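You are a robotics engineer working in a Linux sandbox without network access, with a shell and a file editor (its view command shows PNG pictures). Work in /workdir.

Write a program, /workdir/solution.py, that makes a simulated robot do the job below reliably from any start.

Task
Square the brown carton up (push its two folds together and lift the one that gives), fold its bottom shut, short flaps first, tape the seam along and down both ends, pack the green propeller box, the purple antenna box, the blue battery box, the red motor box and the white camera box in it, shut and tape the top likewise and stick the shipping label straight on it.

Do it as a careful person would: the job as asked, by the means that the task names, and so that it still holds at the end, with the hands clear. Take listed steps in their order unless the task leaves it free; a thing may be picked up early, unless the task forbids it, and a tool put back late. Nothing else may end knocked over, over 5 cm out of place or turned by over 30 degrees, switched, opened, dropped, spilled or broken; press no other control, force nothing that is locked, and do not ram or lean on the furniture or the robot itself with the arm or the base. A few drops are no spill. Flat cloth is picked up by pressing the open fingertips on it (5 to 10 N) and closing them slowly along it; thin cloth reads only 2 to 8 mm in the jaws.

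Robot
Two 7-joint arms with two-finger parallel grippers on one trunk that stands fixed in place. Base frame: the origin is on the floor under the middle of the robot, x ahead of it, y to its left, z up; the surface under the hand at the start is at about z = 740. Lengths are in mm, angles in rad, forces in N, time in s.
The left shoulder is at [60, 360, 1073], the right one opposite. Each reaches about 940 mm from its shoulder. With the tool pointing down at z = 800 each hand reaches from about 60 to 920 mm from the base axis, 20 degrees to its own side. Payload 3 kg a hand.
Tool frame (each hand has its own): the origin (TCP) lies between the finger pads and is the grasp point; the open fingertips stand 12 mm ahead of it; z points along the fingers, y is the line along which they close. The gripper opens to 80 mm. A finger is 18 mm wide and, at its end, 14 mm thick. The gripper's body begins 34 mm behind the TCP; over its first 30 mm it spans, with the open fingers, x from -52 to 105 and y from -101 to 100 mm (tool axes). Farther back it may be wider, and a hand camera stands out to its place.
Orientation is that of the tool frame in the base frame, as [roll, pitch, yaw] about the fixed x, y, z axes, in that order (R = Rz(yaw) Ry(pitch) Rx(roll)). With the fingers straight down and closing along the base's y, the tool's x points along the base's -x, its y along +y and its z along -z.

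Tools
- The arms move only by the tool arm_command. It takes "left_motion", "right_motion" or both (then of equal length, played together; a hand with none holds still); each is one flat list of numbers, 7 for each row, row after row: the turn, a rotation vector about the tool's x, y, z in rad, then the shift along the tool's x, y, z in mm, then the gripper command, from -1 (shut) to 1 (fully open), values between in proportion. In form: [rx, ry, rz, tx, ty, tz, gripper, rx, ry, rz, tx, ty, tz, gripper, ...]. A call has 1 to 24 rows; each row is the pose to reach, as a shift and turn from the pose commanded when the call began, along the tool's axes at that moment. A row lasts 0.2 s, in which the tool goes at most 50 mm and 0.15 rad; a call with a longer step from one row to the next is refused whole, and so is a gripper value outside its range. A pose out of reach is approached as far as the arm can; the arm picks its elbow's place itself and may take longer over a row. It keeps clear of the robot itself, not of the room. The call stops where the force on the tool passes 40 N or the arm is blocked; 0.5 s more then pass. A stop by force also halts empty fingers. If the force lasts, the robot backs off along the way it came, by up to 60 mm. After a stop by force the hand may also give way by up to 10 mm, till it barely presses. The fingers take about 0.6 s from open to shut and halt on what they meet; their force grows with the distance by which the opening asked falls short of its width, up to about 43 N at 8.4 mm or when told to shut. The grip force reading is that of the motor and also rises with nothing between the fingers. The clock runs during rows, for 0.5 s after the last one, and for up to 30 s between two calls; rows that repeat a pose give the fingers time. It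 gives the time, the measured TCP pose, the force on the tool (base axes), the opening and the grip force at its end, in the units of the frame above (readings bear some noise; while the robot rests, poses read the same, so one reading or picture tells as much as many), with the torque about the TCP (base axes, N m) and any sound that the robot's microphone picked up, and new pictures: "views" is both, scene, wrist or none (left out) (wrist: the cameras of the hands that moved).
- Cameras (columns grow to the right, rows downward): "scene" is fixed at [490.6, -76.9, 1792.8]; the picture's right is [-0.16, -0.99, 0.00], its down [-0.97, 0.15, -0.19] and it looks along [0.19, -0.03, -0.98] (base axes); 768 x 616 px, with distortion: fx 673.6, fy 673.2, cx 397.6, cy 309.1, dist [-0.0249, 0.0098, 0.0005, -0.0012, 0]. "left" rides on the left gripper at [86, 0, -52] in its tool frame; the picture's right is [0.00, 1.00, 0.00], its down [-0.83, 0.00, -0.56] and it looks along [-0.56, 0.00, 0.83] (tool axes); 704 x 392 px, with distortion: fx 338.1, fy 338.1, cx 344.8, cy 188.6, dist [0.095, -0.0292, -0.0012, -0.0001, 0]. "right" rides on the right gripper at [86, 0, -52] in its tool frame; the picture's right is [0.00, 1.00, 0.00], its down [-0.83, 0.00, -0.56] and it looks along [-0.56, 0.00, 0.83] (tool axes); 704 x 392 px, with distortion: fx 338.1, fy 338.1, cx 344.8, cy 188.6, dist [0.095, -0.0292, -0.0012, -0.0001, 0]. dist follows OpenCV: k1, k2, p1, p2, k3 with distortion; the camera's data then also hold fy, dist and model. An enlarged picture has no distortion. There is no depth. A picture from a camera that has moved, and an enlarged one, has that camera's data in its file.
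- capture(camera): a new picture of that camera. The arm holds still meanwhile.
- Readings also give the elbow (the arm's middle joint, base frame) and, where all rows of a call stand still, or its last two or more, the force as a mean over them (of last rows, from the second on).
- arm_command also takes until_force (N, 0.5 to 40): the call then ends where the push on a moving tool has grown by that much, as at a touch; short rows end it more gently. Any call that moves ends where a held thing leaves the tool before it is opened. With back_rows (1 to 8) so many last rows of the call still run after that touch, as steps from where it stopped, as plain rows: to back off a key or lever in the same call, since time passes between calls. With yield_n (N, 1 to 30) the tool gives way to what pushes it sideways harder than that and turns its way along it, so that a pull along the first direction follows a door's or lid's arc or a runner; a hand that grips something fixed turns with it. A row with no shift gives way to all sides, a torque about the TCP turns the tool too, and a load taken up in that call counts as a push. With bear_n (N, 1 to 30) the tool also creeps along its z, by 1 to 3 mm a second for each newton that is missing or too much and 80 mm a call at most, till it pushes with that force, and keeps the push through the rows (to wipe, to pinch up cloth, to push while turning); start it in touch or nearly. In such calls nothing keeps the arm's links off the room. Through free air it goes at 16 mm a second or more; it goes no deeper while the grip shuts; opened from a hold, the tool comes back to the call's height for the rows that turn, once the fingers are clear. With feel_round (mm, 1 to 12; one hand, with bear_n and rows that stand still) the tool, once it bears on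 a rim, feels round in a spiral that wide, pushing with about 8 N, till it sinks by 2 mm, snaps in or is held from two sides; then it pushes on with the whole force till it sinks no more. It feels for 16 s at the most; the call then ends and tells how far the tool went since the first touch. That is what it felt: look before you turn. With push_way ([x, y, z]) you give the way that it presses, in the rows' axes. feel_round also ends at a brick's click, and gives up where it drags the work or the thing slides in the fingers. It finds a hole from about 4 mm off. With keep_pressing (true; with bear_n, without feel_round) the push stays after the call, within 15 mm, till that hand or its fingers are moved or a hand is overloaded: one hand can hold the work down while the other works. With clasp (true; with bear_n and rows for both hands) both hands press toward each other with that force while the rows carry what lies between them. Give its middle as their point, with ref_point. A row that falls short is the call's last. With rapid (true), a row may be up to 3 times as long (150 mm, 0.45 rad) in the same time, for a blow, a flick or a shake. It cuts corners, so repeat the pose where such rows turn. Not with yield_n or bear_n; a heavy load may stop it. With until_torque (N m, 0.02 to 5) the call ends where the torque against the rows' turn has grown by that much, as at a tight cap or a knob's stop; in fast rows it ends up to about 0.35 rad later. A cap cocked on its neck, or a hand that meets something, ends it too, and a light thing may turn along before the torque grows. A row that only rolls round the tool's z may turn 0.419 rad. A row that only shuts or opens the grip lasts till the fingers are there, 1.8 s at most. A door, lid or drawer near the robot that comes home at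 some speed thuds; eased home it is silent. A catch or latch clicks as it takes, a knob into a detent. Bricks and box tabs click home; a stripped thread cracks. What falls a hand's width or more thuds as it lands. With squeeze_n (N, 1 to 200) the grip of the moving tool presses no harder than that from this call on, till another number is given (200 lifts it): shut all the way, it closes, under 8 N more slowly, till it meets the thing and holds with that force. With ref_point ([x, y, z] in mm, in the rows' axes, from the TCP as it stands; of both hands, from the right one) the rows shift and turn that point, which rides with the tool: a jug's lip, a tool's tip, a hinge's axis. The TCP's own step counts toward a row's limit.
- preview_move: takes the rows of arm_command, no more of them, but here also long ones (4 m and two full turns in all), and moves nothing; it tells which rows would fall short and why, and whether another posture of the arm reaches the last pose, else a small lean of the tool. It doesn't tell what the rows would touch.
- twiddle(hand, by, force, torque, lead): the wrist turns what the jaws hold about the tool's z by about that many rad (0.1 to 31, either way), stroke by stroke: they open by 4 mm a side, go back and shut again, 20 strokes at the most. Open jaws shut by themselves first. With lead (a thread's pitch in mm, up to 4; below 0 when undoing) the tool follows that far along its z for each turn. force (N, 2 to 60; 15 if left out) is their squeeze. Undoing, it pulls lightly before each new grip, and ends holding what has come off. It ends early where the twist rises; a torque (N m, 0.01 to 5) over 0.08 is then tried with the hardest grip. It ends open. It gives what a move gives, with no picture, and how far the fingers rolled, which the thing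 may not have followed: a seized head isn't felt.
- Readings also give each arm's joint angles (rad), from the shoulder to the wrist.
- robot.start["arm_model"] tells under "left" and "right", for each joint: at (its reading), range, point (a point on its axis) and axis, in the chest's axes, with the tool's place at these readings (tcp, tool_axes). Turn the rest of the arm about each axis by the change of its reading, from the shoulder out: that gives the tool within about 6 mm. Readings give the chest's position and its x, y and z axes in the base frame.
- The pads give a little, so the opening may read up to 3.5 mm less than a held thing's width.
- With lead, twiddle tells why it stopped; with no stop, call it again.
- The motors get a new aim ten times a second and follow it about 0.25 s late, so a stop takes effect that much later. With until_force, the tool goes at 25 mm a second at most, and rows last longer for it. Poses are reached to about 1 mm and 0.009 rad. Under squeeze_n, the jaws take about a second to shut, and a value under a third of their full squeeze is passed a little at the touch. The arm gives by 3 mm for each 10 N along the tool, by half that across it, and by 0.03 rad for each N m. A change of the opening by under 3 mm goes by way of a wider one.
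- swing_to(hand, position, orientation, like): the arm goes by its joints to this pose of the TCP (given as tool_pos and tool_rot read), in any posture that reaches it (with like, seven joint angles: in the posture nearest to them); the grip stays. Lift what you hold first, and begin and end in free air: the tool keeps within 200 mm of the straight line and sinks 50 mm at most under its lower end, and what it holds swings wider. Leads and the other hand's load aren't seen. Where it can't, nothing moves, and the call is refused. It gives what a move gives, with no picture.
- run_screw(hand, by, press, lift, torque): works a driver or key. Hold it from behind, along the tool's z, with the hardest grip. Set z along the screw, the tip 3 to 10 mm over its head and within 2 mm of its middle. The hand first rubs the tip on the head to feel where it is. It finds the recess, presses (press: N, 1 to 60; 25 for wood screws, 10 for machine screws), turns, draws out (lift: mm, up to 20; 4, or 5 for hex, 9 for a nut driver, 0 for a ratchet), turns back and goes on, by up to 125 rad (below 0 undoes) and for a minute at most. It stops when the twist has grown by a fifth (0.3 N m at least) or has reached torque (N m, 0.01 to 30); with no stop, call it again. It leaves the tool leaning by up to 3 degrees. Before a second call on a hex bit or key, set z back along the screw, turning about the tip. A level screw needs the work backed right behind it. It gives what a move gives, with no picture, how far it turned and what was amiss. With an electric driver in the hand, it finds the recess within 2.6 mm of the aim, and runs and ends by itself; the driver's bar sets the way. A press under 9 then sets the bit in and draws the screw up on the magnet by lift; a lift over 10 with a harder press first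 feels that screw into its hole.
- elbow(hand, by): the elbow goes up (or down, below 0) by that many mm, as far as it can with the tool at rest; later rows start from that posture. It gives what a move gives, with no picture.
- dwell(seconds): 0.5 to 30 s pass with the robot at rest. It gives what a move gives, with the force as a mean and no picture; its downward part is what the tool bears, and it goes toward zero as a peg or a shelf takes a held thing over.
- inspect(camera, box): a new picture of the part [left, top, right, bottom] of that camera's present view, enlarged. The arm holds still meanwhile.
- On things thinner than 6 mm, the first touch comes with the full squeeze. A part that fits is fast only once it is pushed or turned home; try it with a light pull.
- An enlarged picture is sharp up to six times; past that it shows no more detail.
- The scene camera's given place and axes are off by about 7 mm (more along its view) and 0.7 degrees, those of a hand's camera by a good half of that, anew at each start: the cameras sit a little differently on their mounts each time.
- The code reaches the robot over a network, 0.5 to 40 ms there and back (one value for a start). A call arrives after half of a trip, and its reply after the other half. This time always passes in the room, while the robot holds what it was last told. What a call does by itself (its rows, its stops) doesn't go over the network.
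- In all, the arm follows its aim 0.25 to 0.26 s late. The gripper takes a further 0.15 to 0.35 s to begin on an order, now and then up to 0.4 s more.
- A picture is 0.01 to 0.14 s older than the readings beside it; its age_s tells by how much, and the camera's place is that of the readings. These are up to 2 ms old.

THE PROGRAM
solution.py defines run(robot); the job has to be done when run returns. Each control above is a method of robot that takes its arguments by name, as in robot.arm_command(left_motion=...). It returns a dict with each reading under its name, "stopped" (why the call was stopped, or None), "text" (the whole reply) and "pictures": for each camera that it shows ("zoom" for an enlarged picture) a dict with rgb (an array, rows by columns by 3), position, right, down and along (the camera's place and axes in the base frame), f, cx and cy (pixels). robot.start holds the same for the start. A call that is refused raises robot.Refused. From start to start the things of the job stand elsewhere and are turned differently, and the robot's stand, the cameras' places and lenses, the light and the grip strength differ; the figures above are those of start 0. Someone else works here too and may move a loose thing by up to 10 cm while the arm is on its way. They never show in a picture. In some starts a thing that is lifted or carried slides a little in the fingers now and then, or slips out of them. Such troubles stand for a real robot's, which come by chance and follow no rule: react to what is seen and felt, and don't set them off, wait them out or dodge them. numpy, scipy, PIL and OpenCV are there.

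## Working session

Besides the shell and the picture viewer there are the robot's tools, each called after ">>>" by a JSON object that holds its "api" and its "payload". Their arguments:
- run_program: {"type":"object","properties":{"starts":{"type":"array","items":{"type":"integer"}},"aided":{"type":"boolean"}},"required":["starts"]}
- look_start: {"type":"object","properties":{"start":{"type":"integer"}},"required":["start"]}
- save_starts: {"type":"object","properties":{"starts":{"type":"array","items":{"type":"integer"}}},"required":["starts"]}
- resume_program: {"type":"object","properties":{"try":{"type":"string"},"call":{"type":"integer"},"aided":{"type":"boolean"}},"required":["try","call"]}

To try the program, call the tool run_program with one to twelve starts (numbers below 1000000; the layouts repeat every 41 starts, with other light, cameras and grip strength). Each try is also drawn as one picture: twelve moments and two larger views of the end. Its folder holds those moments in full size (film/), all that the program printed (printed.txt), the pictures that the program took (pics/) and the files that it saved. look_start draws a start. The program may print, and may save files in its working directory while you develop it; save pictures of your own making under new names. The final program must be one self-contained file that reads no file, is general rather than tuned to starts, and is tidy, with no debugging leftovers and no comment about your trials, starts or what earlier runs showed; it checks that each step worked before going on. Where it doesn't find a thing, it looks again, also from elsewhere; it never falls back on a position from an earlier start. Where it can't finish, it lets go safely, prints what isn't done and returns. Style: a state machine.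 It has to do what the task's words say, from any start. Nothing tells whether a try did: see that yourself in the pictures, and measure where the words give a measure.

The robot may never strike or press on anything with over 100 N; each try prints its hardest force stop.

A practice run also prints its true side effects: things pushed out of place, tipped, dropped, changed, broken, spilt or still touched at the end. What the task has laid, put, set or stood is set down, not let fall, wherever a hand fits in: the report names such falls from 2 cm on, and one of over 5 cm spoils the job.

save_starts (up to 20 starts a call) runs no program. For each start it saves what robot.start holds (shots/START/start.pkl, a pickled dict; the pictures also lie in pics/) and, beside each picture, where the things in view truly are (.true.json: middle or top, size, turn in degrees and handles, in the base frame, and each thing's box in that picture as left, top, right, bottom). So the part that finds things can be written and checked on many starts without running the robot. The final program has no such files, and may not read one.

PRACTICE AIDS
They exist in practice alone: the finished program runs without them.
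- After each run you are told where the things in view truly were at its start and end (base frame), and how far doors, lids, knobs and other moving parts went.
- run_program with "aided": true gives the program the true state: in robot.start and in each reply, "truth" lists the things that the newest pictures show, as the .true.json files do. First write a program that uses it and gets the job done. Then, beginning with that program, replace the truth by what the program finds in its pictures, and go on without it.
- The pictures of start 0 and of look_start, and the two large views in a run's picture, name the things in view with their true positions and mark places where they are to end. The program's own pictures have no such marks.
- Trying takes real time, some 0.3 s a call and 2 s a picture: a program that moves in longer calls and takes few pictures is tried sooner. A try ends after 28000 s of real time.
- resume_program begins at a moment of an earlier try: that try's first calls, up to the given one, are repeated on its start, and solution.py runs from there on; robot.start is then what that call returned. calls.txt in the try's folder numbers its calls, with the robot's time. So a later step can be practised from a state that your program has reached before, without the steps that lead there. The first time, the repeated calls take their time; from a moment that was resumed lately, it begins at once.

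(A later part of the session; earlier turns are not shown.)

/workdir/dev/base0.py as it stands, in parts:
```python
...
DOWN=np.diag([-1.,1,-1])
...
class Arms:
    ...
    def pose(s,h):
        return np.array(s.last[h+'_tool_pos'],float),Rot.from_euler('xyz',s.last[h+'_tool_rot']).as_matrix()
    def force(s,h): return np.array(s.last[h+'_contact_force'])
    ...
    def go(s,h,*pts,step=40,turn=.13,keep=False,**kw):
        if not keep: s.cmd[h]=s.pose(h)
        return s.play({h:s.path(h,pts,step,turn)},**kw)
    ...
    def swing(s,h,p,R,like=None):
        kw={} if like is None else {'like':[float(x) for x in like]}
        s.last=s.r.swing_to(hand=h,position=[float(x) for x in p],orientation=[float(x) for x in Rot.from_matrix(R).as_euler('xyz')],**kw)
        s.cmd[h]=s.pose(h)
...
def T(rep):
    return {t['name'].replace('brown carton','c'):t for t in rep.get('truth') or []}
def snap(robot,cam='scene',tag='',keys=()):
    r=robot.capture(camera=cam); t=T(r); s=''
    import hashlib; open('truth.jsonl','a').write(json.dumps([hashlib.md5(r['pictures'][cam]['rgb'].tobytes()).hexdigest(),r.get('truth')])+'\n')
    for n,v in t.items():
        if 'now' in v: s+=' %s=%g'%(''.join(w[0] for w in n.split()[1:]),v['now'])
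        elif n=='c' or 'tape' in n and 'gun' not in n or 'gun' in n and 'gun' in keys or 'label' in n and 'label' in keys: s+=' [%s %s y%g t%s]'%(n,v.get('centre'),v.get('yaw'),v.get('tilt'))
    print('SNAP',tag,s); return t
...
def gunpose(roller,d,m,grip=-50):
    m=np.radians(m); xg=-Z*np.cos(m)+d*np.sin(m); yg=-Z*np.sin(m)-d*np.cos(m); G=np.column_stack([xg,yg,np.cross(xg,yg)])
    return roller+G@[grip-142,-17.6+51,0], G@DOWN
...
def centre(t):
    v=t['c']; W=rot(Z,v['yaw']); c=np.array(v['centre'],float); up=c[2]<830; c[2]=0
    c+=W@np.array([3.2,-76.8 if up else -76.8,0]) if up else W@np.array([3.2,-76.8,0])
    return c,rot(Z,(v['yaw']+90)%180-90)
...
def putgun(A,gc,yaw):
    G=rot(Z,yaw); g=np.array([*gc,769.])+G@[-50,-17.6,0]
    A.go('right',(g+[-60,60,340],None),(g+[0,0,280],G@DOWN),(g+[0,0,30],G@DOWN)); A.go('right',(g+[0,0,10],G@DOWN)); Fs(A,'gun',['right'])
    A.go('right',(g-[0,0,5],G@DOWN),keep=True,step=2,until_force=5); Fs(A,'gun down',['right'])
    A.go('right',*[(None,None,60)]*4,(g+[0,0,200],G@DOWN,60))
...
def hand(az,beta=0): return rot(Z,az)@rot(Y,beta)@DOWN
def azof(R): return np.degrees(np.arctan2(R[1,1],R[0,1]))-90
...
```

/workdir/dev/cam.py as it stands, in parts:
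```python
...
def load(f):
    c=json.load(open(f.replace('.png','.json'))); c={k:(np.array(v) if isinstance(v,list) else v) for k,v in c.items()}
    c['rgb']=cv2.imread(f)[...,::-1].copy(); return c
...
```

```bash
cd /workdir; for f in e1 e5 e6 e11 e13 e16 e18 e19 e20; do echo "=== $f"; cat dev/$f.py; done; cat dev/pr.sh dev/cam.py dev/mk.py
```

```text
=== e1
RR=rot(Z,90)@DOWN
def folds(c,th,level,pre):
    a=np.radians(th); full=np.arctan2(150*np.sin(a),210+150*np.cos(a)); ph=full*level
    H=c+[0,-105,3.6+np.interp(th,[10,60],[0,3])]
    L=H+210*np.array([0,np.cos(ph),np.sin(ph)]); R=H+150*np.array([0,-np.cos(a-ph),np.sin(a-ph)])
    u=unit(R-L); el=th-np.degrees(ph)
    tl=np.clip(el-15,8,np.interp(L[2]-740,[15,70],[45,75])); tr=np.interp(th,[10,60],[8,30])
    return tip(L+u*pre,rot(X,-tl)@RR,9),tip(R-u*pre,rot(X,tr)@RR,-9)
def run(robot):
    A=Arms(robot)
    c=np.array([461,-183,740.])
    def to(seq,**kw):
        P=[folds(c,th,lv,np.interp(th,[8,25,40],[9,2,0])) for th,lv in seq]
        A.both([p[0] for p in P],[p[1] for p in P],step=12,turn=.08,**kw)
    def F(tag):
        r=robot.dwell(seconds=3); print(tag,np.array(r['left_contact_force']),np.array(r['right_contact_force'])); snap(robot)
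    to([(t,1) for t in range(125,131,5)]); F('130')
    robot.dwell(seconds=25); F('130 later')
    to([(t,1) for t in range(125,109,-5)],keep=True); F('110')
    for k in range(3):
        to([(t,1) for t in list(range(115,135,5))+[133]+list(range(130,109,-5))],keep=True)
    F('110')
    to([(105,.8),(105,.6),(105,.4),(105,.3)],keep=True); F('105')
    p=A.cmd['right'][0];q=A.cmd['left'][0]
    A.go('right',(p+[0,-30,0],None),(p+[0,-50,20],None),(p+[0,-100,50],None),step=5); snap(robot)
    A.go('left',(q+[0,25,10],None),(q+[0,45,100],None),step=5); snap(robot)
    robot.dwell(seconds=25);snap(robot)
=== e5
def turn(A,c0,W0,c1,W1,z0,z1):
    # c0: contact centre at start, c1: at end
    def P(h,c,gap,psi,W,op=60):
        return tip(c+W@Y*SG[h]*(108.6+gap),W@side(h,68,psi),9)+(op,)
    def to(seq,**kw): A.both([P('left',*q) for q in seq],[P('right',*q) for q in seq],**kw)
    A.both([(A.pose('left')[0]+[0,20,150],None)],[(A.pose('right')[0]+[0,-20,100],None)])
    to([(c0+[0,0,150],50,-45,W0),(c0,30,-45,W0)])
    to([(c0,20,-45,W0)])
    to([(c0,-4,-45,W0)],step=6,keep=True); Fs(A,'clasp')
    up=np.array([0,0,70.]); sl=Slerp([0,1],Rot.from_matrix([W0,W1]))
    to([(c0+up+(c1-c0)*t,-4,-45+90*t,sl(t).as_matrix()) for t in np.linspace(0,1,14)]+[(c1+[0,0,10],-4,45,W1)],keep=True)
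    to([(c1,-4,45,W1)],keep=True,step=4); Fs(A,'down')
    to([(c1,20,45,W1),(c1+[0,0,150],80,45,W1)],keep=True,step=20)
def shorts(A,c,W,depth):
    def P(h,i,z):
        s=SG[h]
        return tip(c+W@np.array([0,s*(106.8-i),z]),W@rot(X,-15*s)@DOWN,0,-s*40)+(80,)
    def to(seq,**kw):
        A.both([P('left',*q) for q in seq],[P('right',*q) for q in seq],**kw); Fs(A,str(seq[-1])); return snap(A.r)
    to([(-60,120),(-40,45)]); A.show()
    to([(-25,45)])
    to([(0,42),(20,32),(29,15),(29,0)],keep=True,step=12); A.show()
    for z in range(-10,-depth-1,-5): to([(29,z)],keep=True,step=6)
    to([(29,20),(20,100),(-60,120)],keep=True,step=20)
def run(robot):
    A=Arms(robot); Fs(A)
    turn(A,np.array([459,-196.5,860.]),rot(Z,3),np.array([520+41,-196.5,865.5]),np.eye(3),0,0)
    t=snap(robot)
    c=(np.array(t['c left wall']['centre'])+t['c right wall']['centre'])/2; c[2]=913; W=rot(Z,t['c']['yaw']+90); print(c)
    shorts(A,c,W,30)
=== e6
def shorts(A,c,W):
    def P(h,i,z,roll=15):
        s=SG[h]
        return tip(c+W@np.array([0,s*(106.8-i),z]),W@rot(X,-roll*s)@DOWN,0,-s*40)+(80,)
    def to(seq,**kw):
        A.both([P('left',*q) for q in seq],[P('right',*q) for q in seq],**kw); Fs(A,str(seq[-1])); return snap(A.r)
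    to([(29,60)]); to([(29,30)]); A.show()
    to([(29,-15),(24,-30,10)],keep=True,step=8)
    for i in (18,14,10,7): to([(i,-32,np.interp(i,[7,24],[2,10]))],keep=True,step=6)
    to([(20,-25,10),(29,-10),(29,20),(20,100),(-60,120)],keep=True,step=15)
def longs(A,c,W):
    def P(h,th,r,off=0,up=0,y0=5,a=42,op=50):
        s=SG[h]; t=np.radians(th)
        d=np.array([-s*np.sin(t),0,np.cos(t)]); n=np.array([s*np.cos(t),0,np.sin(t)])
        return tip(c+W@(X*s*76.8+Y*s*y0+Z*(4+up)+d*r+n*(1.8+off)),W@side(h,a),-9,op/2+14)+(op,)
    def to(seq,**kw):
        A.both([P('left',*q) for q in seq],[P('right',*q) for q in seq],**kw); Fs(A,str(seq[-1])); t=snap(A.r); return t
    to([(0,60,30,90,90),(0,60,25,40)])
    to([(0,60,15)]); A.show()
    to([(0,60,10)])
    for th in (10,20,35,50,70,85,90):
        t=to([(th-d,np.interp(th,[0,50,90],[60,55,42])) for d in (8,4,0)],keep=True,step=15)
        if A.last['stopped'] or abs(A.force('left')[0])>12: break
    if th>60: to([(70,45),(50,55),(30,58),(10,60,5),(0,60,20,40,60)],keep=True,step=15)
    else: to([(0,60,20),(0,60,20,40,60)])
def run(robot):
    A=Arms(robot); Fs(A)
    c=np.array([519.5,-193.5,913]); W=np.eye(3)
    shorts(A,c,W)
    longs(A,c,W)
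=== e11
def run(robot):
    A=Arms(robot); Fs(A)
    def P(c,a,z,op): W=rot(Z,a); return c+W@[-76.8,0,0]+Z*z,W@RR,op
    c0=np.array([519.5,-192,0]); c1=np.array([597,-200,0.]); z=980; an=-82
    A.go('left',P(c0,0,z+80,50)); A.go('left',P(c0,0,z+35,50)); A.go('left',P(c0,0,z,50),step=15)
    A.go('left',*[P(c0,0,z,0)]*4,keep=True)
    A.go('left',*[P(c0+(c1-c0)*t,an*t,z+6,0) for t in np.linspace(0,1,19)],P(c1,an,z,0),keep=True)
    A.go('left',*[P(c1,an,z,40)]*4,P(c1,an,z+80,40),keep=True)
    c,yaw=ccentre(snap(robot)); print(c,yaw); W=rot(Z,(yaw+90)%180-90)
    longs(A,c,W,917)
    c,yaw=ccentre(snap(robot)); print(c,yaw); W=rot(Z,(yaw+90)%180-90)
    A.go('right',(A.pose('right')[0]+[0,-50,60],None))
    getgun(A,(625,-505),19)
    tape(A,c,W,919)
    c[2]=919
    A.go('right',gunpose(c+[-50,-250,100],-X,15))
    A.go('left',A.look('left',c+[-200,170,120],c+[-80,0,-20],-Z)); robot.capture(camera='left'); snap(robot)
=== e13
def run(robot):
    A=Arms(robot); A.grip['right']=-1; A.grip['left']=1
    c,W=centre(snap(robot)); print(c)
    tape(A,c,W,919,held=True)
    putgun(A,(625,-505),19)
    c,W=centre(snap(robot,keys=['gun']))
    A.go('right',A.look('right',c+[190,-120,1060],c+[100,0,890],-Z)); robot.capture(camera='right')
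    A.go('right',(c+[50,-250,1100],DOWN))
    flip(A,c,W,(510,-190),np.eye(3),-1)
    c,W=centre(snap(robot)); print(c)
    openlongs(A,c,W)
=== e16
def run(robot):
    A=Arms(robot)
    c,W=centre(snap(robot)); print(c)
    A.go('right',([420,-480,1080],DOWN,80)); A.swing('left',[450,100,1000],DOWN,like=[.2,-.15,.09,2.37,0,.92,.28])
    stage(A,'blue',(382,27),-47,(400,120),-180)
    stage(A,'red',(518,18),-85,(400,210),0)
    stage(A,'white',(620,-10),-107,(500,110),-180)
    A.go('left',([450,100,1050],None)); 
    A.swing('left',*flappose('left',c,W,844,0,200,45,1,20,40)[:2],like=[.2,.5,.2,1.9,.5,.9,-1.3])
    openlongs(A,c,W)
    A.go('right',([420,-480,1080],DOWN,80))
    pack2(A,'green',(617,77),-148,-30,-26,-180,25)
    pack2(A,'purple',(625,169),-190,-14,-26,-180,0,e=14)
    pack2(A,'blue',(400,120),-180,-22,25,-180,31)
    pack2(A,'red',(400,210),0,45,22,0,25)
    pack2(A,'white',(500,110),-180,-14,24,-180,0)
    A.go('left',([400,50,1080],None,80))
    c,W=centre(snap(robot)); print(c)
=== e18
def closetop(A,c,W,hz=839,y0=45):
    c=np.r_[c[:2],hz]; az=azof(W@DOWN)-90; R=hand(az,-10)
    def S(h,i,z,roll=15):
        s=-SG[h]; Q=rot(Y,roll*s)@(RL if h=='left' else RR); y=40*np.sign(Q[0,1])*-s
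        return tip(c+W@np.array([s*(106.8-i),0,z]),W@Q,0,y)+(80,)
    def two(seq,**kw):
        A.both([S('left',*q) for q in seq],[S('right',*q) for q in seq],**kw); Fs(A,str(seq[-1])); return snap(A.r)
    turnto(A,S('left',-50,150)[0],az,0,80)
    two([(-50,140),(-35,50)]); A.show()
    two([(-25,50),(0,45),(20,32),(29,15),(29,0)],keep=True,step=12)
    two([(29,-9)],keep=True,step=5)
    two([(29,20),(20,60),(0,110)],keep=True,step=15)
    def P(x,z): return tip(c+W@[x,y0,z],R)+(80,)
    def to(seq,tag,**kw): A.go('left',*seq,**kw); Fs(A,tag,['left']); snap(A.r)
    def flap(h,extra):
        def go(seq,**kw):
            A.go(h,*[flappose(h,c,W,843,*q) for q in seq],**kw); Fs(A,str(seq[-1][:2])); return snap(A.r)
        go([(60,170,65,0),(100,105,65,0)]); go([(108,60,65,0)],step=15)
        go([(t,62,65,0) for t in range(100,29,-10)],keep=True,step=15)
        go([(t,62,65,0) for t in range(20,-1,-10)],keep=True,step=15)
        go([(t,np.interp(t,[-50,0],[45,62]),65,0) for t in range(-10,-41,-10)],keep=True,step=15)
        go([(t,45,65,0) for t in range(-50,-91,-10)],keep=True,step=15)
    A.swing('right',*flappose('right',c,W,843,60,190,65,0)[:2],like=[-.63,.12,-.04,2.47,.98,1.41,.5])
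    to([P(0,110),P(0,60)],'mid'); snap(A.r,'left'); to([P(0,50),P(0,1)],'hold',step=12); snap(A.r,'left')
    flap('right',0)
    A.go('left',P(0,60),tip(c+W@[0,160,130],R)+(6,)); snap(A.r)
    A.swing('left',*flappose('left',c,W,843,60,190,65,0)[:2],like=[-.27,.47,.62,2.1,1.15,.98,.79])
    flap('left',0)
    for seq in [(-70,45,65,0),(-50,45,65,0)],[(-35,45,65,0)],[(-20,45,65,0)],[(20,60,65,0),(45,130,65,0)]:
        A.both([flappose('left',c,W,843,*q) for q in seq],[flappose('right',c,W,843,*q) for q in seq]); Fs(A); snap(A.r)
def run(robot):
    A=Arms(robot)
    c,W=centre(snap(robot)); print(c)
    closetop(A,c,W)
    c,W=centre(snap(robot)); print(c)
    shift(A,c,W,np.array([592,-200]),rot(Z,8))
    c,W=centre(snap(robot)); print(c)
    A.go('right',(A.pose('right')[0]+[0,-50,60],None))
    getgun(A,(623,-503),19)
=== e19
def longs2(A,c,W,hz):
    c=np.r_[c[:2],hz]
    def P(h,th,r,off=0,up=0,a=65):
        s=SG[h]; t=np.radians(th)
        d=np.array([0,-s*np.sin(t),np.cos(t)]); n=np.array([0,s*np.cos(t),np.sin(t)])
        return tip(c+Z*up+W@(X*82+Y*s*76.8+d*r+n*(1.8+off)),W@side(h,a),-9)+(6,)
    def to(seq,**kw):
        A.both([P('left',*q) for q in seq],[P('right',*q) for q in seq],**kw); Fs(A,str(seq[-1])); t=snap(A.r); return t
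    to([(0,45,70,90),(0,45,30)]); A.show()
    to([(0,45,15)])
    to([(t,45) for t in range(0,91,10)]+[(90,45,-2)],keep=True,step=15)
    A.go('left',*[P('left',*q) for q in [(70,45),(45,45),(20,45),(0,45,15),(0,45,60,90)]],keep=True); snap(A.r)
    def H(th,off=0,up=0):
        t=np.radians(th); return tip(c+W@[-80,76.8-37*np.sin(t)+(1.8+off)*np.cos(t)-40,37*np.cos(t)+(1.8+off)*np.sin(t)+up],W@DOWN)+(80,)
    A.go('left',H(0,30,110),H(0,8,70)); A.show(); snap(A.r,'left'); A.go('left',H(0,8,0)); snap(A.r)
    A.go('left',*[H(t) for t in range(0,91,10)],H(90,0,-7),keep=True,step=8); Fs(A,'hold1'); snap(A.r); snap(A.r,'left')
    A.go('right',P('right',90,45,15),P('right',0,45,70,110)); Fs(A); snap(A.r)
def run(robot):
    A=Arms(robot)
    c,W=centre(snap(robot)); print(c)
    longs2(A,c,W,843)
    c,W=centre(snap(robot)); print(c)
    getgun(A,(623,-503),19)
    A.go('right',gunpose(np.r_[c[:2],846+90]+W@X*150,-W@X,5)); Fs(A)
    tape(A,c,W,845,held=True)
    putgun(A,(623,-503),19)
    snap(robot)
=== e20
def lab(t): print('   ',[{k:w for k,w in v.items() if k not in('box','name')} for n,v in t.items() if 'label' in n])
def run(robot):
    A=Arms(robot)
    c,W=centre(snap(robot)); print(c); az=azof(W@DOWN)
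    A.swing('right',c+W@[110,0,960],hand(az+180,0),like=[-.1,.6,.2,1.7,0,1,-2.8]); A.go('right',(c+W@[110,0,880],None)); snap(robot,'right')
    A.go('right',(c+W@[110,0,1000],None),([500,-480,1080],None))
    A.swing('left',c+W@[-130,0,960],hand(az,0),like=[.54,.56,.4,1.6,-.24,1.03,1.14]); A.go('left',(c+W@[-130,0,870],None,80)); snap(robot,'left')
    A.go('left',(c+W@[-130,0,1000],None))
    L=np.array([775,52,815.]); la=23; R=hand(la-180,30); u=rot(Z,la)@X
    g=tip(L-u*47-Z*6,R,-9)[0]
    turnto(A,g+[0,0,150]-u*30,la-180,30,78); A.show(); lab(snap(robot,'left'))
    A.go('left',(g+Z*50,R)); lab(snap(robot,'left')); A.go('left',(g+Z*15,R)); A.go('left',(g,R),step=5); Fs(A,'at',['left']); lab(snap(robot,'left'))
    A.go('left',*[(g,R,0)]*8,keep=True,squeeze_n=4); Fs(A,'pinch',['left']); lab(snap(robot,'left'))
    for k in (20,45,80,110):
        A.go('left',(g-u*k+Z*2,R),keep=True,step=6); Fs(A,'pull',['left']); lab(snap(robot,'left'))
    A.go('left',(g-u*110+Z*100,R),keep=True,step=20); lab(snap(robot,'left')); snap(robot)
#!/bin/bash
# compact view of a dev run's printout
sed -E -e 's/ (.bf|.w)=[-0-9.]+//g' -e 's/T\[[^]]*\]//g' -e 's/ +/ /g' $(ls -d runs/$1*)/printed.txt | cut -c1-${2:-150}
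import numpy as np, cv2, json
def load(f):
    c=json.load(open(f.replace('.png','.json'))); c={k:(np.array(v) if isinstance(v,list) else v) for k,v in c.items()}
    c['rgb']=cv2.imread(f)[...,::-1].copy(); return c
def proj(c,P):
    P=np.asarray(P,float)-c['position']; z=P@c['along']; x=P@c['right']/z; y=P@c['down']/z
    if 'dist' in c:
        k1,k2,p1,p2,k3=c['dist']; r=x*x+y*y; g=1+k1*r+k2*r*r+k3*r**3
        x,y=x*g+2*p1*x*y+p2*(r+2*x*x),y*g+p1*(r+2*y*y)+2*p2*x*y
    return np.stack([c['cx']+c['f']*x,c['cy']+c.get('fy',c['f'])*y],-1)
def ortho(c,o,a,b,ra,rb,s=3,grid=10):
    A,B=np.meshgrid(np.arange(ra[0],ra[1],1/s),np.arange(rb[1],rb[0],-1/s))
    uv=proj(c,np.array(o,float)+A[...,None]*np.array(a)+B[...,None]*np.array(b)).astype(np.float32)
    im=cv2.remap(c['rgb'],uv[...,0],uv[...,1],cv2.INTER_CUBIC)[...,::-1].copy()
    if grid:
        for x in range(int(np.ceil(ra[0]/grid))*grid,ra[1],grid):
            for y in range(int(np.ceil(rb[0]/grid))*grid,rb[1],grid):
                cv2.circle(im,(int((x-ra[0])*s),int((rb[1]-y)*s)),2 if x%50==0 and y%50==0 else 1,(255,255,0),-1)
            if x%(2*grid)==0: cv2.putText(im,str(x),(int((x-ra[0])*s)-10,14),0,.4,(0,255,255),1)
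        for y in range(int(np.ceil(rb[0]/grid))*grid,rb[1],grid):
            if y%(2*grid)==0: cv2.putText(im,str(y),(2,int((rb[1]-y)*s)+4),0,.4,(0,255,255),1)
    return im
import sys,cv2,numpy as np
# usage: mk.py out cols scale files...
out,cols,sc=sys.argv[1],int(sys.argv[2]),float(sys.argv[3])
ims=[cv2.imread(f) for f in sys.argv[4:]]
H=max(i.shape[0] for i in ims);W=max(i.shape[1] for i in ims)
ims2=[]
for i,f in zip(ims,sys.argv[4:]):
    j=np.zeros((H,W,3),np.uint8);j[:i.shape[0],:i.shape[1]]=i
    cv2.putText(j,f.split('/')[-1][:-4],(5,22),0,.7,(0,255,255),2);ims2.append(j)
while len(ims2)%cols: ims2.append(np.zeros((H,W,3),np.uint8))
m=np.vstack([np.hstack(ims2[k:k+cols]) for k in range(0,len(ims2),cols)])
cv2.imwrite(out,cv2.resize(m,None,fx=sc,fy=sc,interpolation=cv2.INTER_AREA))
```

View /workdir/start0/pics/000_scene.png

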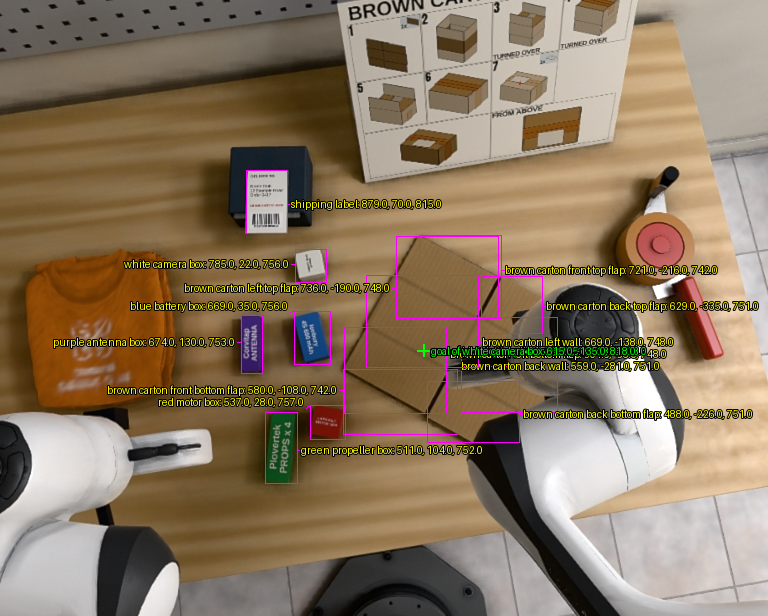

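```bash
cd /workdir; cat runs/016_start21/solution.py | sed -n '/^RR=/,$p' | tail -50; dev/pr.sh 038 | tail -60; ls runs/038_start21 runs/038_start21/pics | head -80; sed -n '405,425p' runs/038_start21/calls.txt | cut -c1-200
```

```text
RR=rot(Z,90)@DOWN
def folds(c,th,level,pre):
    a=np.radians(th); full=np.arctan2(150*np.sin(a),210+150*np.cos(a)); ph=full*level
    H=c+[0,-105,3.6+np.interp(th,[10,60],[0,3])]
    L=H+210*np.array([0,np.cos(ph),np.sin(ph)]); R=H+150*np.array([0,-np.cos(a-ph),np.sin(a-ph)])
    u=unit(R-L); el=th-np.degrees(ph)
    tl=np.clip(el-15,8,75); tr=np.interp(th,[10,60],[8,30])
    return tip(L+u*pre,rot(X,-tl)@RR,9),tip(R-u*pre,rot(X,tr)@RR,-9)
def run(robot):
    A=Arms(robot)
    c=np.array([461,-183,740.]); hl,hr,D=4,8.5,11
    lf=c+[0,105,0]; rf=c+[0,-255,0]
    RL=rot(X,-8)@RR; RQ=rot(X,8)@RR
    A.both([tip(lf+[0,6,hl+5],RL,9)+(50,)],[tip(rf+[0,-6,hr+5],RQ,-9)+(50,)])
    A.both([tip(lf+[0,3,hl],RL,9)],[tip(rf+[0,-3,hr],RQ,-9)])
    A.both([tip(lf+[0,2,hl],RL,9)],[tip(rf+[0,-2,hr],RQ,-9)])
    def to(seq):
        P=[folds(c,th,lv,np.interp(th,[8,25,40],[9,2,0])) for th,lv in seq]
        A.both([p[0] for p in P],[p[1] for p in P],keep=True,step=12,turn=.08); Fs(A,str(seq[-1])); snap(robot)
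    to([(2,0),(2,0),(5,0),(8,0),(11,0),(15,0)])
    to([(t,min(1,(t-15)/30)) for t in range(20,61,5)])
    to([(t,1) for t in range(65,91,5)])
    to([(t,1) for t in range(95,121,5)])
    to([(t,1) for t in range(125,136,5)])
    to([(t,1) for t in range(130,109,-5)])
    to([(105,.8),(105,.6),(100,.4),(100,.3)])
    to([(95,.2),(90,.2),(85,.1)])
    p=A.cmd['right'][0];q=A.cmd['left'][0]
    A.both([(q+[0,25,10],None),(q+[0,45,100],None)],[(p+[0,-50,20],None),(p+[0,-100,50],None)],step=10); snap(robot)
SNAP [c [580.0, -125.0, 792.0] y8 t90] ftf=13.2 btf=28.7 ltf=87.5 rtf=88.1
[ 593.86 -200.61 0. ]
(0, 45, 30) t=591.8 L [656.7 -76.2 899.5] F[0.2 0.2 0.2] o6.0 R [ 692.3 -302.4 903.5] F[-0.4 0. 0. ] o5.4 
SNAP [c [580.0, -125.0, 792.0] y8 t90] ftf=13.2 btf=28.7 rtf=88.1
 left [656.7 -76.2 899.5] err [-2.26 -1.55 -1.73] F [0.2 0.2 0.2] op 6.0 q [-0.07 0.84 0.74 1.72 1.34 0.45 0.84]
 right [ 692.3 -302.4 903.5] err [1.14 1.34 2.27] F [-0.4 0. 0. ] op 5.4 q [-0.31 0.73 0.16 1.62 0.96 1.43 0.79]
(0, 45, 15) t=592.6 L [662.1 -89.4 901.9] F[-0.3 -0.1 -0.2] o6.0 R [ 688.7 -288.5 900.4] F[-0.4 0.5 0. ] o5.4 
SNAP [c [580.0, -125.0, 792.0] y8 t90] btf=28.7 ftf=13.2 rtf=88.1 ltf=87.5
(90, 45, -2) t=595.6 L [ 671. -151.2 860.1] F[ 1.4 -0.7 4.3] o5.6 R [ 681. -226. 857.9] F[-0.8 -1.3 4.7] o5.4 
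SNAP [c [581.0, -126.0, 792.0] y7 t90] rtf=89.7 btf=90 ftf=87.1 ltf=89.7
SNAP [c [581.0, -126.0, 792.0] y7 t90] rtf=89.7 btf=90 ftf=19 ltf=89.7
 left [ 506.5 -163.8 964.4] err [-1.65 1.79 2.4 ] F [0.1 0.1 0.8] op 79.5 q [ 0.54 0.56 0.4 1.6 -0.24 1.03 1.14]
 right [ 681.3 -226.3 857.9] err [0.83 1.39 1.87] F [0.3 0.7 4.9] op 5.4 q [-0.23 0.77 0.21 1.69 1.02 1.27 0.74]
SNAP [c [581.0, -126.0, 792.0] y7 t90] rtf=89.7 btf=90 ftf=19 ltf=89.7
SNAP [c [581.0, -126.0, 792.0] y7 t90] rtf=89.7 ltf=89.7 ftf=19 btf=90
hold1 t=605.8 L [ 515. -211.7 856.9] F[ 0.4 3.6 11.2] o79.9 R [ 681. -226.3 857.9] F[-0.2 1.3 4. ] o5.5 
SNAP [c [581.0, -126.0, 792.0] y7 t90] ltf=89.7 rtf=89.7 btf=90 ftf=90
SNAP [c [581.0, -126.0, 792.0] y7 t90] ltf=89.7 rtf=89.7 btf=90 ftf=90
 t=607.6 L [ 515.1 -211.7 856.9] F[-1.4 5.1 12.6] o79.9 R [ 697.7 -345. 1012.9] F[0.1 0.9 0.3] o5.4 
SNAP [c [581.0, -126.0, 792.0] y7 t90] ltf=89.7 ftf=90 btf=89.9 rtf=89.7
SNAP [c [581.0, -126.0, 792.0] y7 t90] ltf=89.7 ftf=90 btf=89.9 rtf=89.7
[ 593.54 -201.84 0. ]
 t=622.6 L [ 515.2 -212. 857. ] F[-0.7 1.7 12.6] o79.8 R [ 790.3 -175.3 1127.5] F[ 0.6 -0.5 -3.7] o21.8 
[-136 -58 2] roller -136.3 -58.4 N -0.3 up 0.3 o 21.8 
[-128 -58 2] roller -127.5 -59.2 N -0.6 up 0.3 o 21.8 
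[-125 -58 2] roller -125.1 -58.1 N -0.2 up 0.2 o 21.8 
[-122 -58 2] roller -121.9 -57.9 N 0.1 up -0.3 o 21.8 
[-119 -58 2] roller -121.1 -58.2 N -1.9 up 0.6 o 21.8 
[-116 -58 2] roller -119.8 -57.8 N -3.8 up -0.5 o 22.2 
[-116 -12 2] roller -119.7 -12.6 N -2.9 up -0.4 o 22.2 
[-104. 9. 2.] roller -106.2 12.0 N -3.7 up 6.3 o 22.1 
[-103.4 9. 2. ] roller -105.9 12.1 N -3.3 up 6.8 o 22.1 
[-72.4 8.1 2. ] roller -70.8 12.4 N 0.2 up 7.5 o 21.8 
[-40.4 7.5 2. ] roller -37.9 12.3 N -0.5 up 11.8 o 21.8 
[-7.4 8.6 2. ] roller -4.0 12.1 N -1.0 up 9.8 o 21.8 
SHORT left 20 [ 0.62 0.84 0.36 1.4 -0.32 0.97 1.2 ] time: 644.4 left_tool_pos: [515.0, -211.0, 867.0] left_tool_rot: [-3.14, -0.007, -3.002] left_cont
hold2 t=651.4 L [ 595.5 -137.3 857.3] F[-1.3 2.6 15.1] o50.5 
[ 22.6 9. -14. ] roller 21.9 12.1 N -0.2 up 13.9 o 21.8 
[ 47.6 11.5 -28. ] roller 49.4 12.1 N 1.1 up 4.3 o 21.8 
[ 73.6 10. -40. ] roller 73.8 11.9 N 0.6 up 4.8 o 21.8 
[ 99.6 9. -50. ] roller 99.6 11.6 N 1.1 up 6.1 o 21.8 
[124.2 -14.9 -50. ] roller 124.9 -15.5 N 0.9 up -0.6 o 21.8 
[118.2 -14.9 -50. ] roller 122.4 -17.4 N 5.7 up 1.1 o 22.3 
[118.2 -28.9 -50. ] roller 122.1 -31.3 N 5.2 up -0.1 o 22.3 
[119.2 -42.9 -50. ] roller 122.4 -44.6 N 4.3 up 0.2 o 22.3 
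[119.5 -56.9 -50. ] roller 122.2 -57.5 N 3.2 up 0.4 o 22.3 
[120.8 -56.9 -43. ] roller 122.1 -56.5 N 1.4 up -0.6 o 22.3 
[120.8 -56.9 -36. ] roller 124.2 -56.8 N 3.5 up -1.0 o 22.3 
[120.8 -56.9 -29. ] roller 126.5 -54.9 N 11.1 up 8.5 o 22.6 
[141.2 -56.9 -29. ] roller 142.8 -57.3 N 0.3 up 0.1 o 22.0 
STOP stopped in row 7 (left hand): the force on the tool passed its limit at 40 
[153.6 90. -10. ] roller 154.7 89.1 N 0.6 up 0.1 o 22.3 
gun t=695.0 R [ 580.2 -537.5 778.9] F[-0.2 0.5 -3.7] o22.3 
STOP stopped in row 8 (right hand): the force on the tool changed by as much as 
gun down t=697.3 R [ 581.5 -540.7 768.3] F[-1.2 0.5 -2.5] o22.3 
SNAP [c [581.0, -126.0, 792.0] y7 t90] ftf=90.3 rtf=90 ltf=90 btf=90.2
runs/038_start21:
calls.txt
film
film.png
pics
printed.txt
solution.py
truth.jsonl

runs/038_start21/pics:
441_scene.json
441_scene.png
442_scene.json
442_scene.png
444_scene.json
444_scene.png
446_scene.json
446_scene.png
448_scene.json
448_scene.png
450_scene.json
450_scene.png
452_left.json
452_left.png
454_scene.json
454_scene.png
456_scene.json
456_scene.png
457_left.json
457_left.png
459_scene.json
459_scene.png
460_scene.json
460_scene.png
500_left.json
500_left.png
502_left.json
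502_left.png
510_scene.json
510_scene.png
405 610.6 s swing_to
406 612.1 s arm_command
407 613.0 s arm_command
408 613.8 s arm_command
409 615.9 s arm_command
410 618.4 s arm_command
411 622.6 s arm_command
412 624.7 s arm_command
413 626.0 s arm_command
414 627.4 s arm_command
415 628.7 s arm_command
416 630.1 s arm_command
417 631.4 s arm_command
418 634.1 s arm_command
419 636.7 s arm_command
420 638.0 s arm_command
421 639.8 s arm_command
422 641.5 s arm_command
423 643.2 s arm_command
424 644.4 s arm_command
425 649.1 s arm_command
```

```bash
cd /workdir; cat > dev/e21.py <<'EOF'
def tape3(A,c,W,top,m0,want):
    d=-W@X; c=np.array([c[0],c[1],top]); L=108.6
    st={'f0':np.array([0,0,-4.4])}
    def G(*seq,**kw):
        A.go('right',*[gunpose(c+d*a+Z*b,d,m) for a,b,m in seq+(seq[-1],)*3],**kw)
        p,R=A.pose('right'); r=p+R@[-192,-33.4,0]-c; F=A.force('right')-st['f0']
        print(np.round(seq[-1],1),'roller %.1f %.1f N %.1f up %.1f o %.1f'%(r@d,r[2],F@d,F[2],A.last['right_opening']),A.last.get('sound') or '')
        return F@d,F[2]
    G((-140,30,m0),(-136,-58,m0)); G((-128,-58,m0)); st['f0']=A.force('right')
    a=-128
    while a<-100:
        a+=3
        f=G((a,-58,m0),keep=True)[0]
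        if f<-3 and 'a0' not in st: st['a0']=a
        if f<-want: break
    G((a,-40,m0),keep=True,step=6);G((a,-25,m0),keep=True,step=6);G((a,-12,m0),keep=True,step=6)
    a=st['a0']
    ds=a+L+5; b=9
    G((a,0,m0),(a+3,8,m0),(-L+ds+7,b,m0),keep=True,step=5)
    def bear(s,m,b,want,k):
        for i in range(5):
            f=G((s+ds,b,m),keep=True,step=12,turn=.06)[1]
            b-=np.clip((want-f)/k,-2.5,2.5)
            if f>want*.55: break
        return b
    for s in (-101,-70,-38): b=bear(s,2,b,9,2.5)
    G((-38,b,20),(-38,b,30),keep=True,turn=.04)
    G((-38,b+30,30),(-38,b+100,10),keep=True,step=10)
    A.r.capture(camera='scene')
def run(robot):
    A=Arms(robot); A.grip['right']=-1
    c,W=centre(snap(robot)); print(c); az=azof(W@DOWN)
    tape3(A,c,W,845,2,8)
    p,R=A.pose('left'); A.go('left',(p+[0,0,60],R),(p+[-50,250,150],R))
    putgun(A,(623,-503),19)
    c,W=centre(snap(robot)); print(c)
    A.swing('right',c+W@[110,0,960],hand(az+180,0),like=[-.1,.6,.2,1.7,0,1,-2.8]); A.go('right',(c+W@[110,0,880],None)); snap(robot,'right')
EOF
cat dev/base0.py dev/e21.py > solution.py
```

```text
(no output)
```

>>> {"api": "resume_program", "payload": {"try": "runs/038_start21", "call": 411, "aided": true}}

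```text
start 21: the program ran to its end; ended at 695 s after 43 calls; force stops 0; side effects: green propeller box was let fall 2 cm into its place; red motor box was let fall 2 cm into its place; picture: runs/040_start21/film.png
truly, at the start (base frame, mm): brown carton middle [638.0, -160.0, 742.0], turned -90.0 degrees; green propeller box middle [617.0, 77.0, 752.0], turned 122.0 degrees; brown carton inside top [593.0, -160.0, 818.0], turned -90.0 degrees; purple antenna box middle [625.0, 169.0, 753.0], turned 80.0 degrees; blue battery box middle [382.0, 27.0, 756.0], turned -137.0 degrees; red motor box middle [518.0, 18.0, 757.0], turned -85.0 degrees; white camera box middle [620.0, -10.0, 756.0], turned -17.0 degrees; shipping label middle [775.0, 52.0, 815.0], turned -67.0 degrees; brown carton back wall middle [639.0, -310.0, 751.0], turned to 178.0 degrees (shut 90.0, open 0.0); brown carton back bottom flap middle [550.0, -310.0, 751.0], turned to 0.0 degrees (shut 90.0, open 0.0); brown carton back top flap middle [728.0, -309.0, 751.0], turned to 0.0 degrees (shut 90.0, open 0.0); folded orange t-shirt middle [635.0, 353.0, 792.0], turned -90.0 degrees; brown carton front bottom flap middle [549.0, -160.0, 742.0], turned to 0.0 degrees (shut 90.0, open 0.0); brown carton left wall middle [638.0, -130.0, 748.0], turned to 2.0 degrees (shut 90.0, open 0.0); red tape gun middle [625.0, -505.0, 769.0], turned 19.0 degrees; brown carton left bottom flap middle [553.0, -130.0, 748.0], turned to 0.0 degrees (shut 90.0, open 0.0)
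truly, at the end (base frame, mm): brown carton middle [580.0, -127.0, 792.0], turned 7.0 degrees; purple antenna box middle [597.0, -230.0, 784.0], turned 98.0 degrees; shipping label middle [775.0, 52.0, 815.0], turned -67.0 degrees; brown carton right top flap middle [661.0, -196.0, 839.0], turned to 89.7 degrees (shut 90.0, open 0.0); brown carton right wall middle [699.0, -190.0, 792.0], turned to 87.6 degrees (shut 90.0, open 0.0); brown carton back top flap middle [600.0, -241.0, 843.0], turned to 90.0 degrees (shut 90.0, open 0.0); brown carton front top flap middle [585.0, -165.0, 843.0], turned to 90.0 degrees (shut 90.0, open 0.0); brown carton back wall middle [605.0, -279.0, 792.0], turned to 92.4 degrees (shut 90.0, open 0.0); brown carton back bottom flap middle [600.0, -241.0, 742.0], turned to 90.0 degrees (shut 90.0, open 0.0); brown carton left top flap middle [524.0, -210.0, 839.0], turned to 89.7 degrees (shut 90.0, open 0.0); carton leaflet middle [913.0, -243.0, 873.0], turned -88.0 degrees; brown carton left wall middle [486.0, -217.0, 792.0], turned to 87.6 degrees (shut 90.0, open 0.0); label feeder middle [805.0, 65.0, 777.0], turned -67.0 degrees; red tape gun middle [637.0, -498.0, 769.0], turned 19.0 degrees; folded orange t-shirt middle [635.0, 352.0, 792.0], turned -90.0 degrees; folded orange t-shirt middle [636.0, 348.0, 771.0], turned -89.0 degrees
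truly, parts that move: brown carton back wall turns from 90 (shut) to 0 (open) degrees: 178 at the start, 92.4 to 178 on the way, 92.4 at the end; brown carton back bottom flap turns from 90 (shut) to 0 (open) degrees: 0 at the start, 0 to 90 on the way, 90 at the end; brown carton back top flap turns from 90 (shut) to 0 (open) degrees: 0 at the start, 0 to 90 on the way, 90 at the end; brown carton front bottom flap turns from 90 (shut) to 0 (open) degrees: 0 at the start, 0 to 90 on the way, 90 at the end; brown carton left wall turns from 90 (shut) to 0 (open) degrees: 2 at the start, 2 to 87.6 on the way, 87.6 at the end; brown carton left bottom flap turns from 90 (shut) to 0 (open) degrees: 0 at the start, 0 to 0 on the way, 0 at the end; brown carton front top flap turns from 90 (shut) to 0 (open) degrees: 13.2 at the start, 13.2 to 90 on the way, 90 at the end; brown carton right top flap turns from 90 (shut) to 0 (open) degrees: 88.1 at the start, 88.1 to 89.7 on the way, 89.7 at the end
SNAP   [c [581.0, -126.0, 792.0] y7 t90] ltf=89.7 lw=87.6 ftf=90 btf=89.8 bw=92.4 fbf=90 bbf=90 rtf=89.7 rbf=89.7
[ 593.54 -201.84    0.  ]
[-136  -58    2] roller -136.6 -58.5 N 0.2 up 0.5 o 22.1 
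[-128  -58    2] roller -127.1 -58.8 N -0.2 up 0.8 o 22.1 
[-125  -58    2] roller -124.8 -58.4 N 0.3 up 0.0 o 22.1 
[-122  -58    2] roller -121.5 -57.9 N 0.4 up -1.1 o 22.1 
[-119  -58    2] roller -121.0 -58.9 N -2.0 up 0.4 o 22.1 
[-116  -58    2] roller -120.7 -58.7 N -4.6 up 0.1 o 22.1 
[-113  -58    2] roller -116.8 -58.9 N -5.2 up 0.2 o 22.0 
[-110  -58    2] roller -114.6 -58.4 N -4.5 up -0.7 o 22.3 
[-107  -58    2] roller -113.3 -59.7 N -3.9 up -1.4 o 22.5 
[-104  -58    2] roller -110.4 -58.8 N -4.7 up -0.2 o 22.8 
[-101  -58    2] roller -107.7 -58.8 N -5.0 up -0.8 o 22.9 
[-98 -58   2] roller -104.0 -59.0 N -4.0 up -0.4 o 23.3 
[-98 -40   2] roller -103.8 -41.3 N -3.1 up -0.1 o 23.3 
[-98 -25   2] roller -103.7 -27.2 N -5.1 up -0.2 o 23.3 
[-98 -12   2] roller -103.4 -14.2 N -4.9 up -1.9 o 23.3 
[-104.    9.    2.] roller -109.5 9.9 N -5.1 up 2.7 o 22.0 
[-103.4    9.     2. ] roller -109.1 9.9 N -4.3 up 1.6 o 22.0 
[-103.4    6.5    2. ] roller -108.7 8.1 N -5.7 up 2.8 o 22.1 
[-103.4    4.     2. ] roller -108.7 7.7 N -5.7 up 6.5 o 22.4 
[-72.4   3.    2. ] roller -78.9 3.6 N -6.4 up 1.3 o 26.0 
[-72.4   0.5   2. ] roller -79.3 0.2 N -6.4 up -1.1 o 26.0 
[-72.4  -2.    2. ] roller -79.0 -2.4 N -5.6 up 0.6 o 26.0 
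[-72.4  -4.5   2. ] roller -78.8 -5.0 N -5.1 up 0.0 o 26.0 
[-72.4  -7.    2. ] roller -78.7 -8.0 N -4.7 up -0.7 o 26.0 
[-40.4  -9.5   2. ] roller -50.1 -10.8 N -6.0 up 0.2 o 29.5 
[-40.4 -12.    2. ] roller -49.9 -12.6 N -6.4 up 0.1 o 29.5 
[-40.4 -14.5   2. ] roller -48.8 -15.1 N -7.7 up 1.1 o 29.6 
[-40.4 -17.    2. ] roller -48.8 -18.0 N -6.1 up -0.6 o 29.8 
[-40.4 -19.5   2. ] roller -48.8 -20.6 N -6.3 up -0.4 o 29.8 
[-38. -22.  30.] roller -47.5 -26.2 N -7.4 up -0.7 o 31.5 
[-38.  78.  10.] roller -37.6 76.9 N -0.1 up -1.0 o 21.8 
gun t=684.8 R [ 583.6 -535.7  777.8] F[ 0.3 -0.2 -3.6] T[-0.19  0.22 -0.04] o21.8 
STOP stopped in row 8 (right hand): the force on the tool changed by as much as 
gun down t=687.0 R [ 581.  -534.9  768. ] F[ 0.4 -0.6 -2. ] T[-0.08 -0.15 -0.03] o21.8 
SNAP   [c [580.0, -127.0, 792.0] y7 t90] ftf=90 ltf=89.7 bw=92.4 btf=90 lw=87.6 rtf=89.7 fbf=90 bbf=90 rw=87.6
[ 592.54 -202.84    0.  ]
SNAP   [c [580.0, -127.0, 792.0] y7 t90] rtf=89.7 rw=87.6 btf=90 ftf=90 bw=92.4 bbf=90 ltf=89.7 lw=87.6
```

```bash
cd /workdir; ls runs/040_start21/pics; python3 dev/mk.py dev/v.png 2 1 $(ls runs/040_start21/pics/*.png | tail -3)
```

```text
471_scene.json
471_scene.png
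504_scene.json
504_scene.png
511_scene.json
511_scene.png
514_right.json
514_right.png
```

View /workdir/dev/v.png

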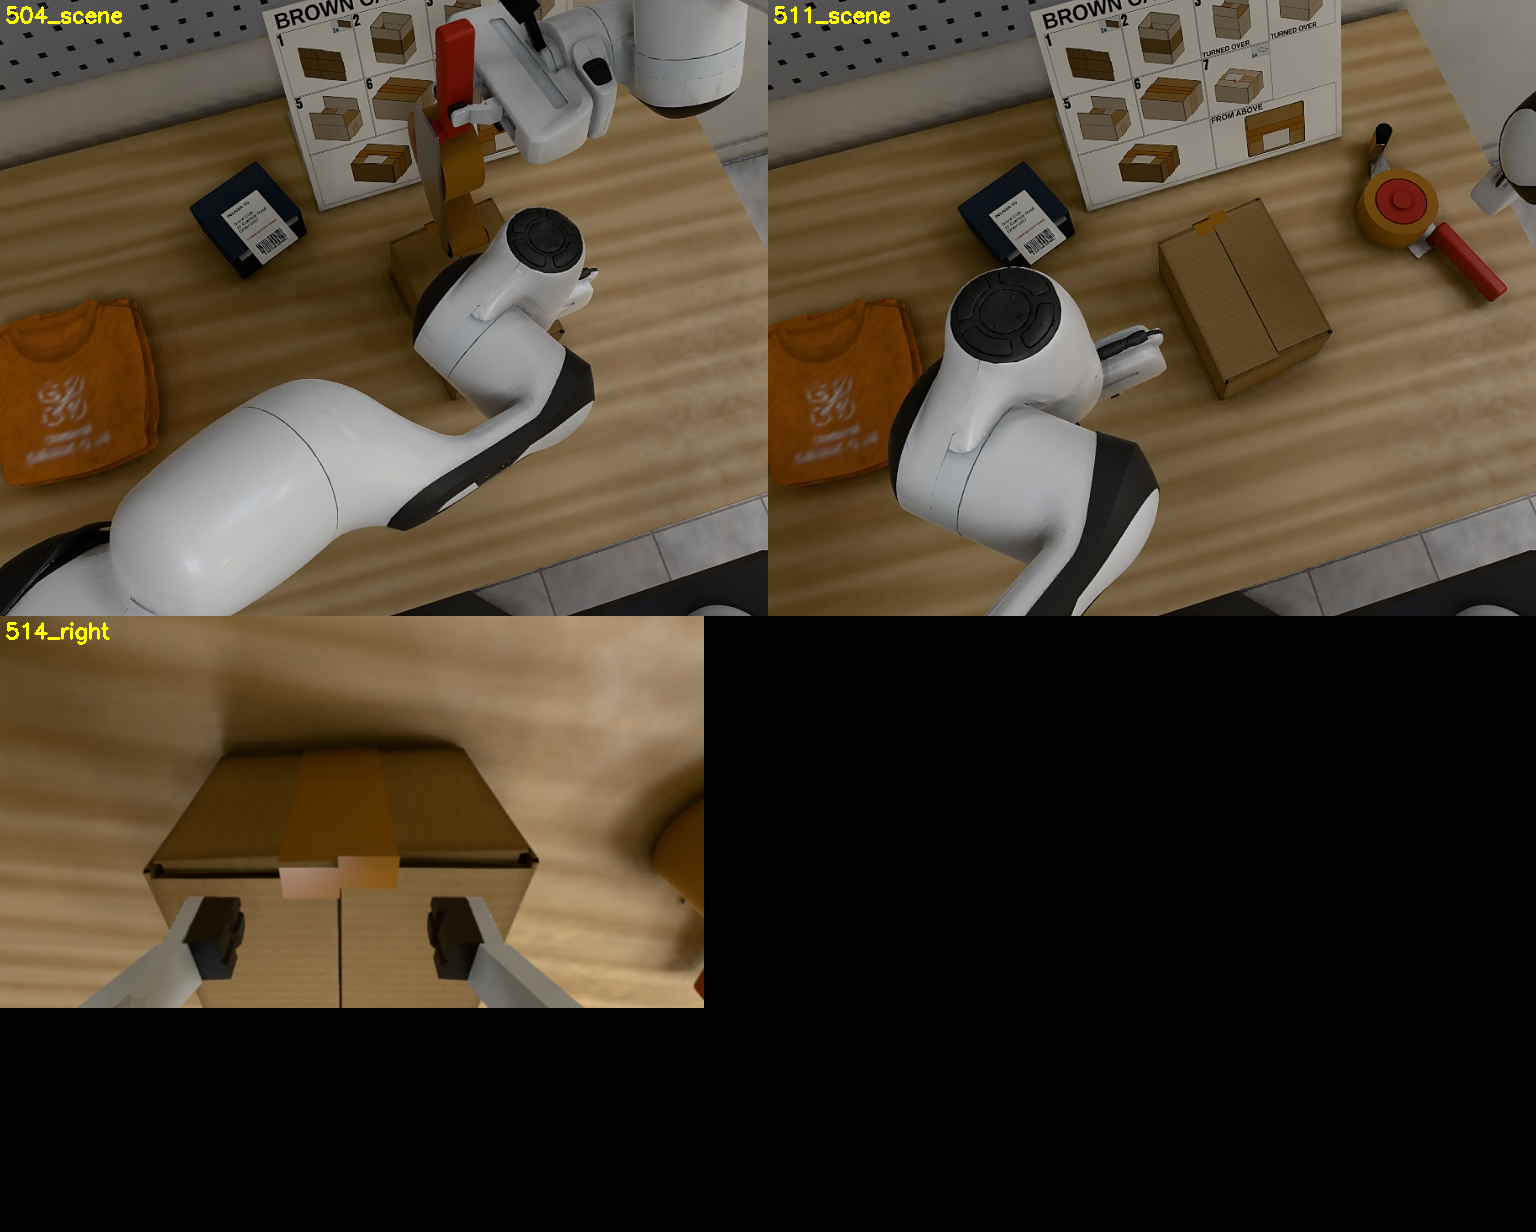

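```bash
cd /workdir; cat > dev/e22.py <<'EOF'
def run(robot):
    A=Arms(robot); A.grip['right']=-1
    c,W=centre(snap(robot)); print(c); az=azof(W@DOWN)
    d=-W@X; c=np.array([c[0],c[1],845.]); L=108.6
    st={'f0':np.array([0,0,-4.4])}
    def G(*seq,**kw):
        A.go('right',*[gunpose(c+d*a+Z*b,d,m) for a,b,m in seq+(seq[-1],)*3],**kw)
        return rep(seq[-1])
    def rep(tag):
        p,R=A.pose('right'); r=p+R@[-192,-33.4,0]-c; F=A.force('right')-st['f0']
        print(np.round(tag,1),'t %.1f roller %.1f %.1f N %.1f up %.1f o %.1f g %.1f'%(A.last['time'],r@d,r[2],F@d,F[2],A.last['right_opening'],A.last['right_grasp_force']),A.last.get('sound') or '')
        return F@d,F[2]
    def bear(shift,way,n,rows=6,still=3):
        p,R=A.pose('right'); m=[]
        for i in list(range(1,rows+1))+[rows]*still: m+=[0,0,0]+list(R.T@shift*i/rows)+[-1]
        A.last=robot.arm_command(right_motion=[float(x) for x in m],bear_n=n,push_way=[float(x) for x in R.T@way])
        rep([n]); 
    G((-100,40,2),(-100,18,2)); G((-100,17,2)); st['f0']=A.force('right'); print(st['f0'])
    bear(0*d,-Z,1); print(A.last['text'][:600])
    bear(0*d,-Z,1)
    for n in (1,2,3,4,5,6):
        bear(0*d,-Z,n); bear(16*d,-Z,n); robot.capture(camera='right')
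    G((-4,60,2),(-100,150,2),(-100,150,2))
    p,R=A.pose('left'); A.go('left',(p+[0,0,60],R),(p+[-50,250,150],R))
    p,R=A.pose('right'); A.go('right',(p+[0,-200,0],R))
    robot.capture(camera='scene')
EOF
cat dev/base0.py dev/e22.py > solution.py; python3 - <<'EOF'
import json,glob
for s in range(41):
    f=glob.glob(f'shots/{s}/pics/*scene*.true.json')[0]
    t={x['name']:x for x in json.load(open(f))['things']}
    print(s,[ (k[:8],v['centre'],v.get('yaw')) for k,v in t.items() if 'leaflet' in k or 'gun' in k or 'feeder' in k])
EOF
```

```text
0 []
1 []
2 []
3 []
4 [('red tape', [608.0, -436.0, 769.0], 11.0)]
5 [('red tape', [722.0, -464.0, 769.0], -4.0)]
6 []
7 []
8 []
9 [('label fe', [834.0, 54.0, 777.0], -88.0)]
10 [('label fe', [831.0, 163.0, 777.0], -75.0)]
11 [('label fe', [834.0, 42.0, 777.0], -64.0)]
12 []
13 []
14 [('label fe', [856.0, 84.0, 777.0], -104.0)]
15 [('label fe', [829.0, -1.0, 777.0], -89.0)]
16 []
17 []
18 []
19 [('red tape', [649.0, -535.0, 769.0], -1.0)]
20 []
21 [('red tape', [625.0, -505.0, 769.0], 19.0)]
22 []
23 []
24 []
25 [('red tape', [620.0, -342.0, 769.0], 1.0)]
26 [('label fe', [824.0, 85.0, 777.0], -115.0)]
27 [('red tape', [649.0, -496.0, 769.0], -13.0)]
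28 []
29 []
30 []
31 []
32 []
33 []
34 []
35 []
36 []
37 [('red tape', [616.0, -488.0, 769.0], 4.0)]
38 [('label fe', [796.0, 185.0, 777.0], -75.0)]
39 []
40 [('label fe', [863.0, 208.0, 777.0], -96.0)]
```

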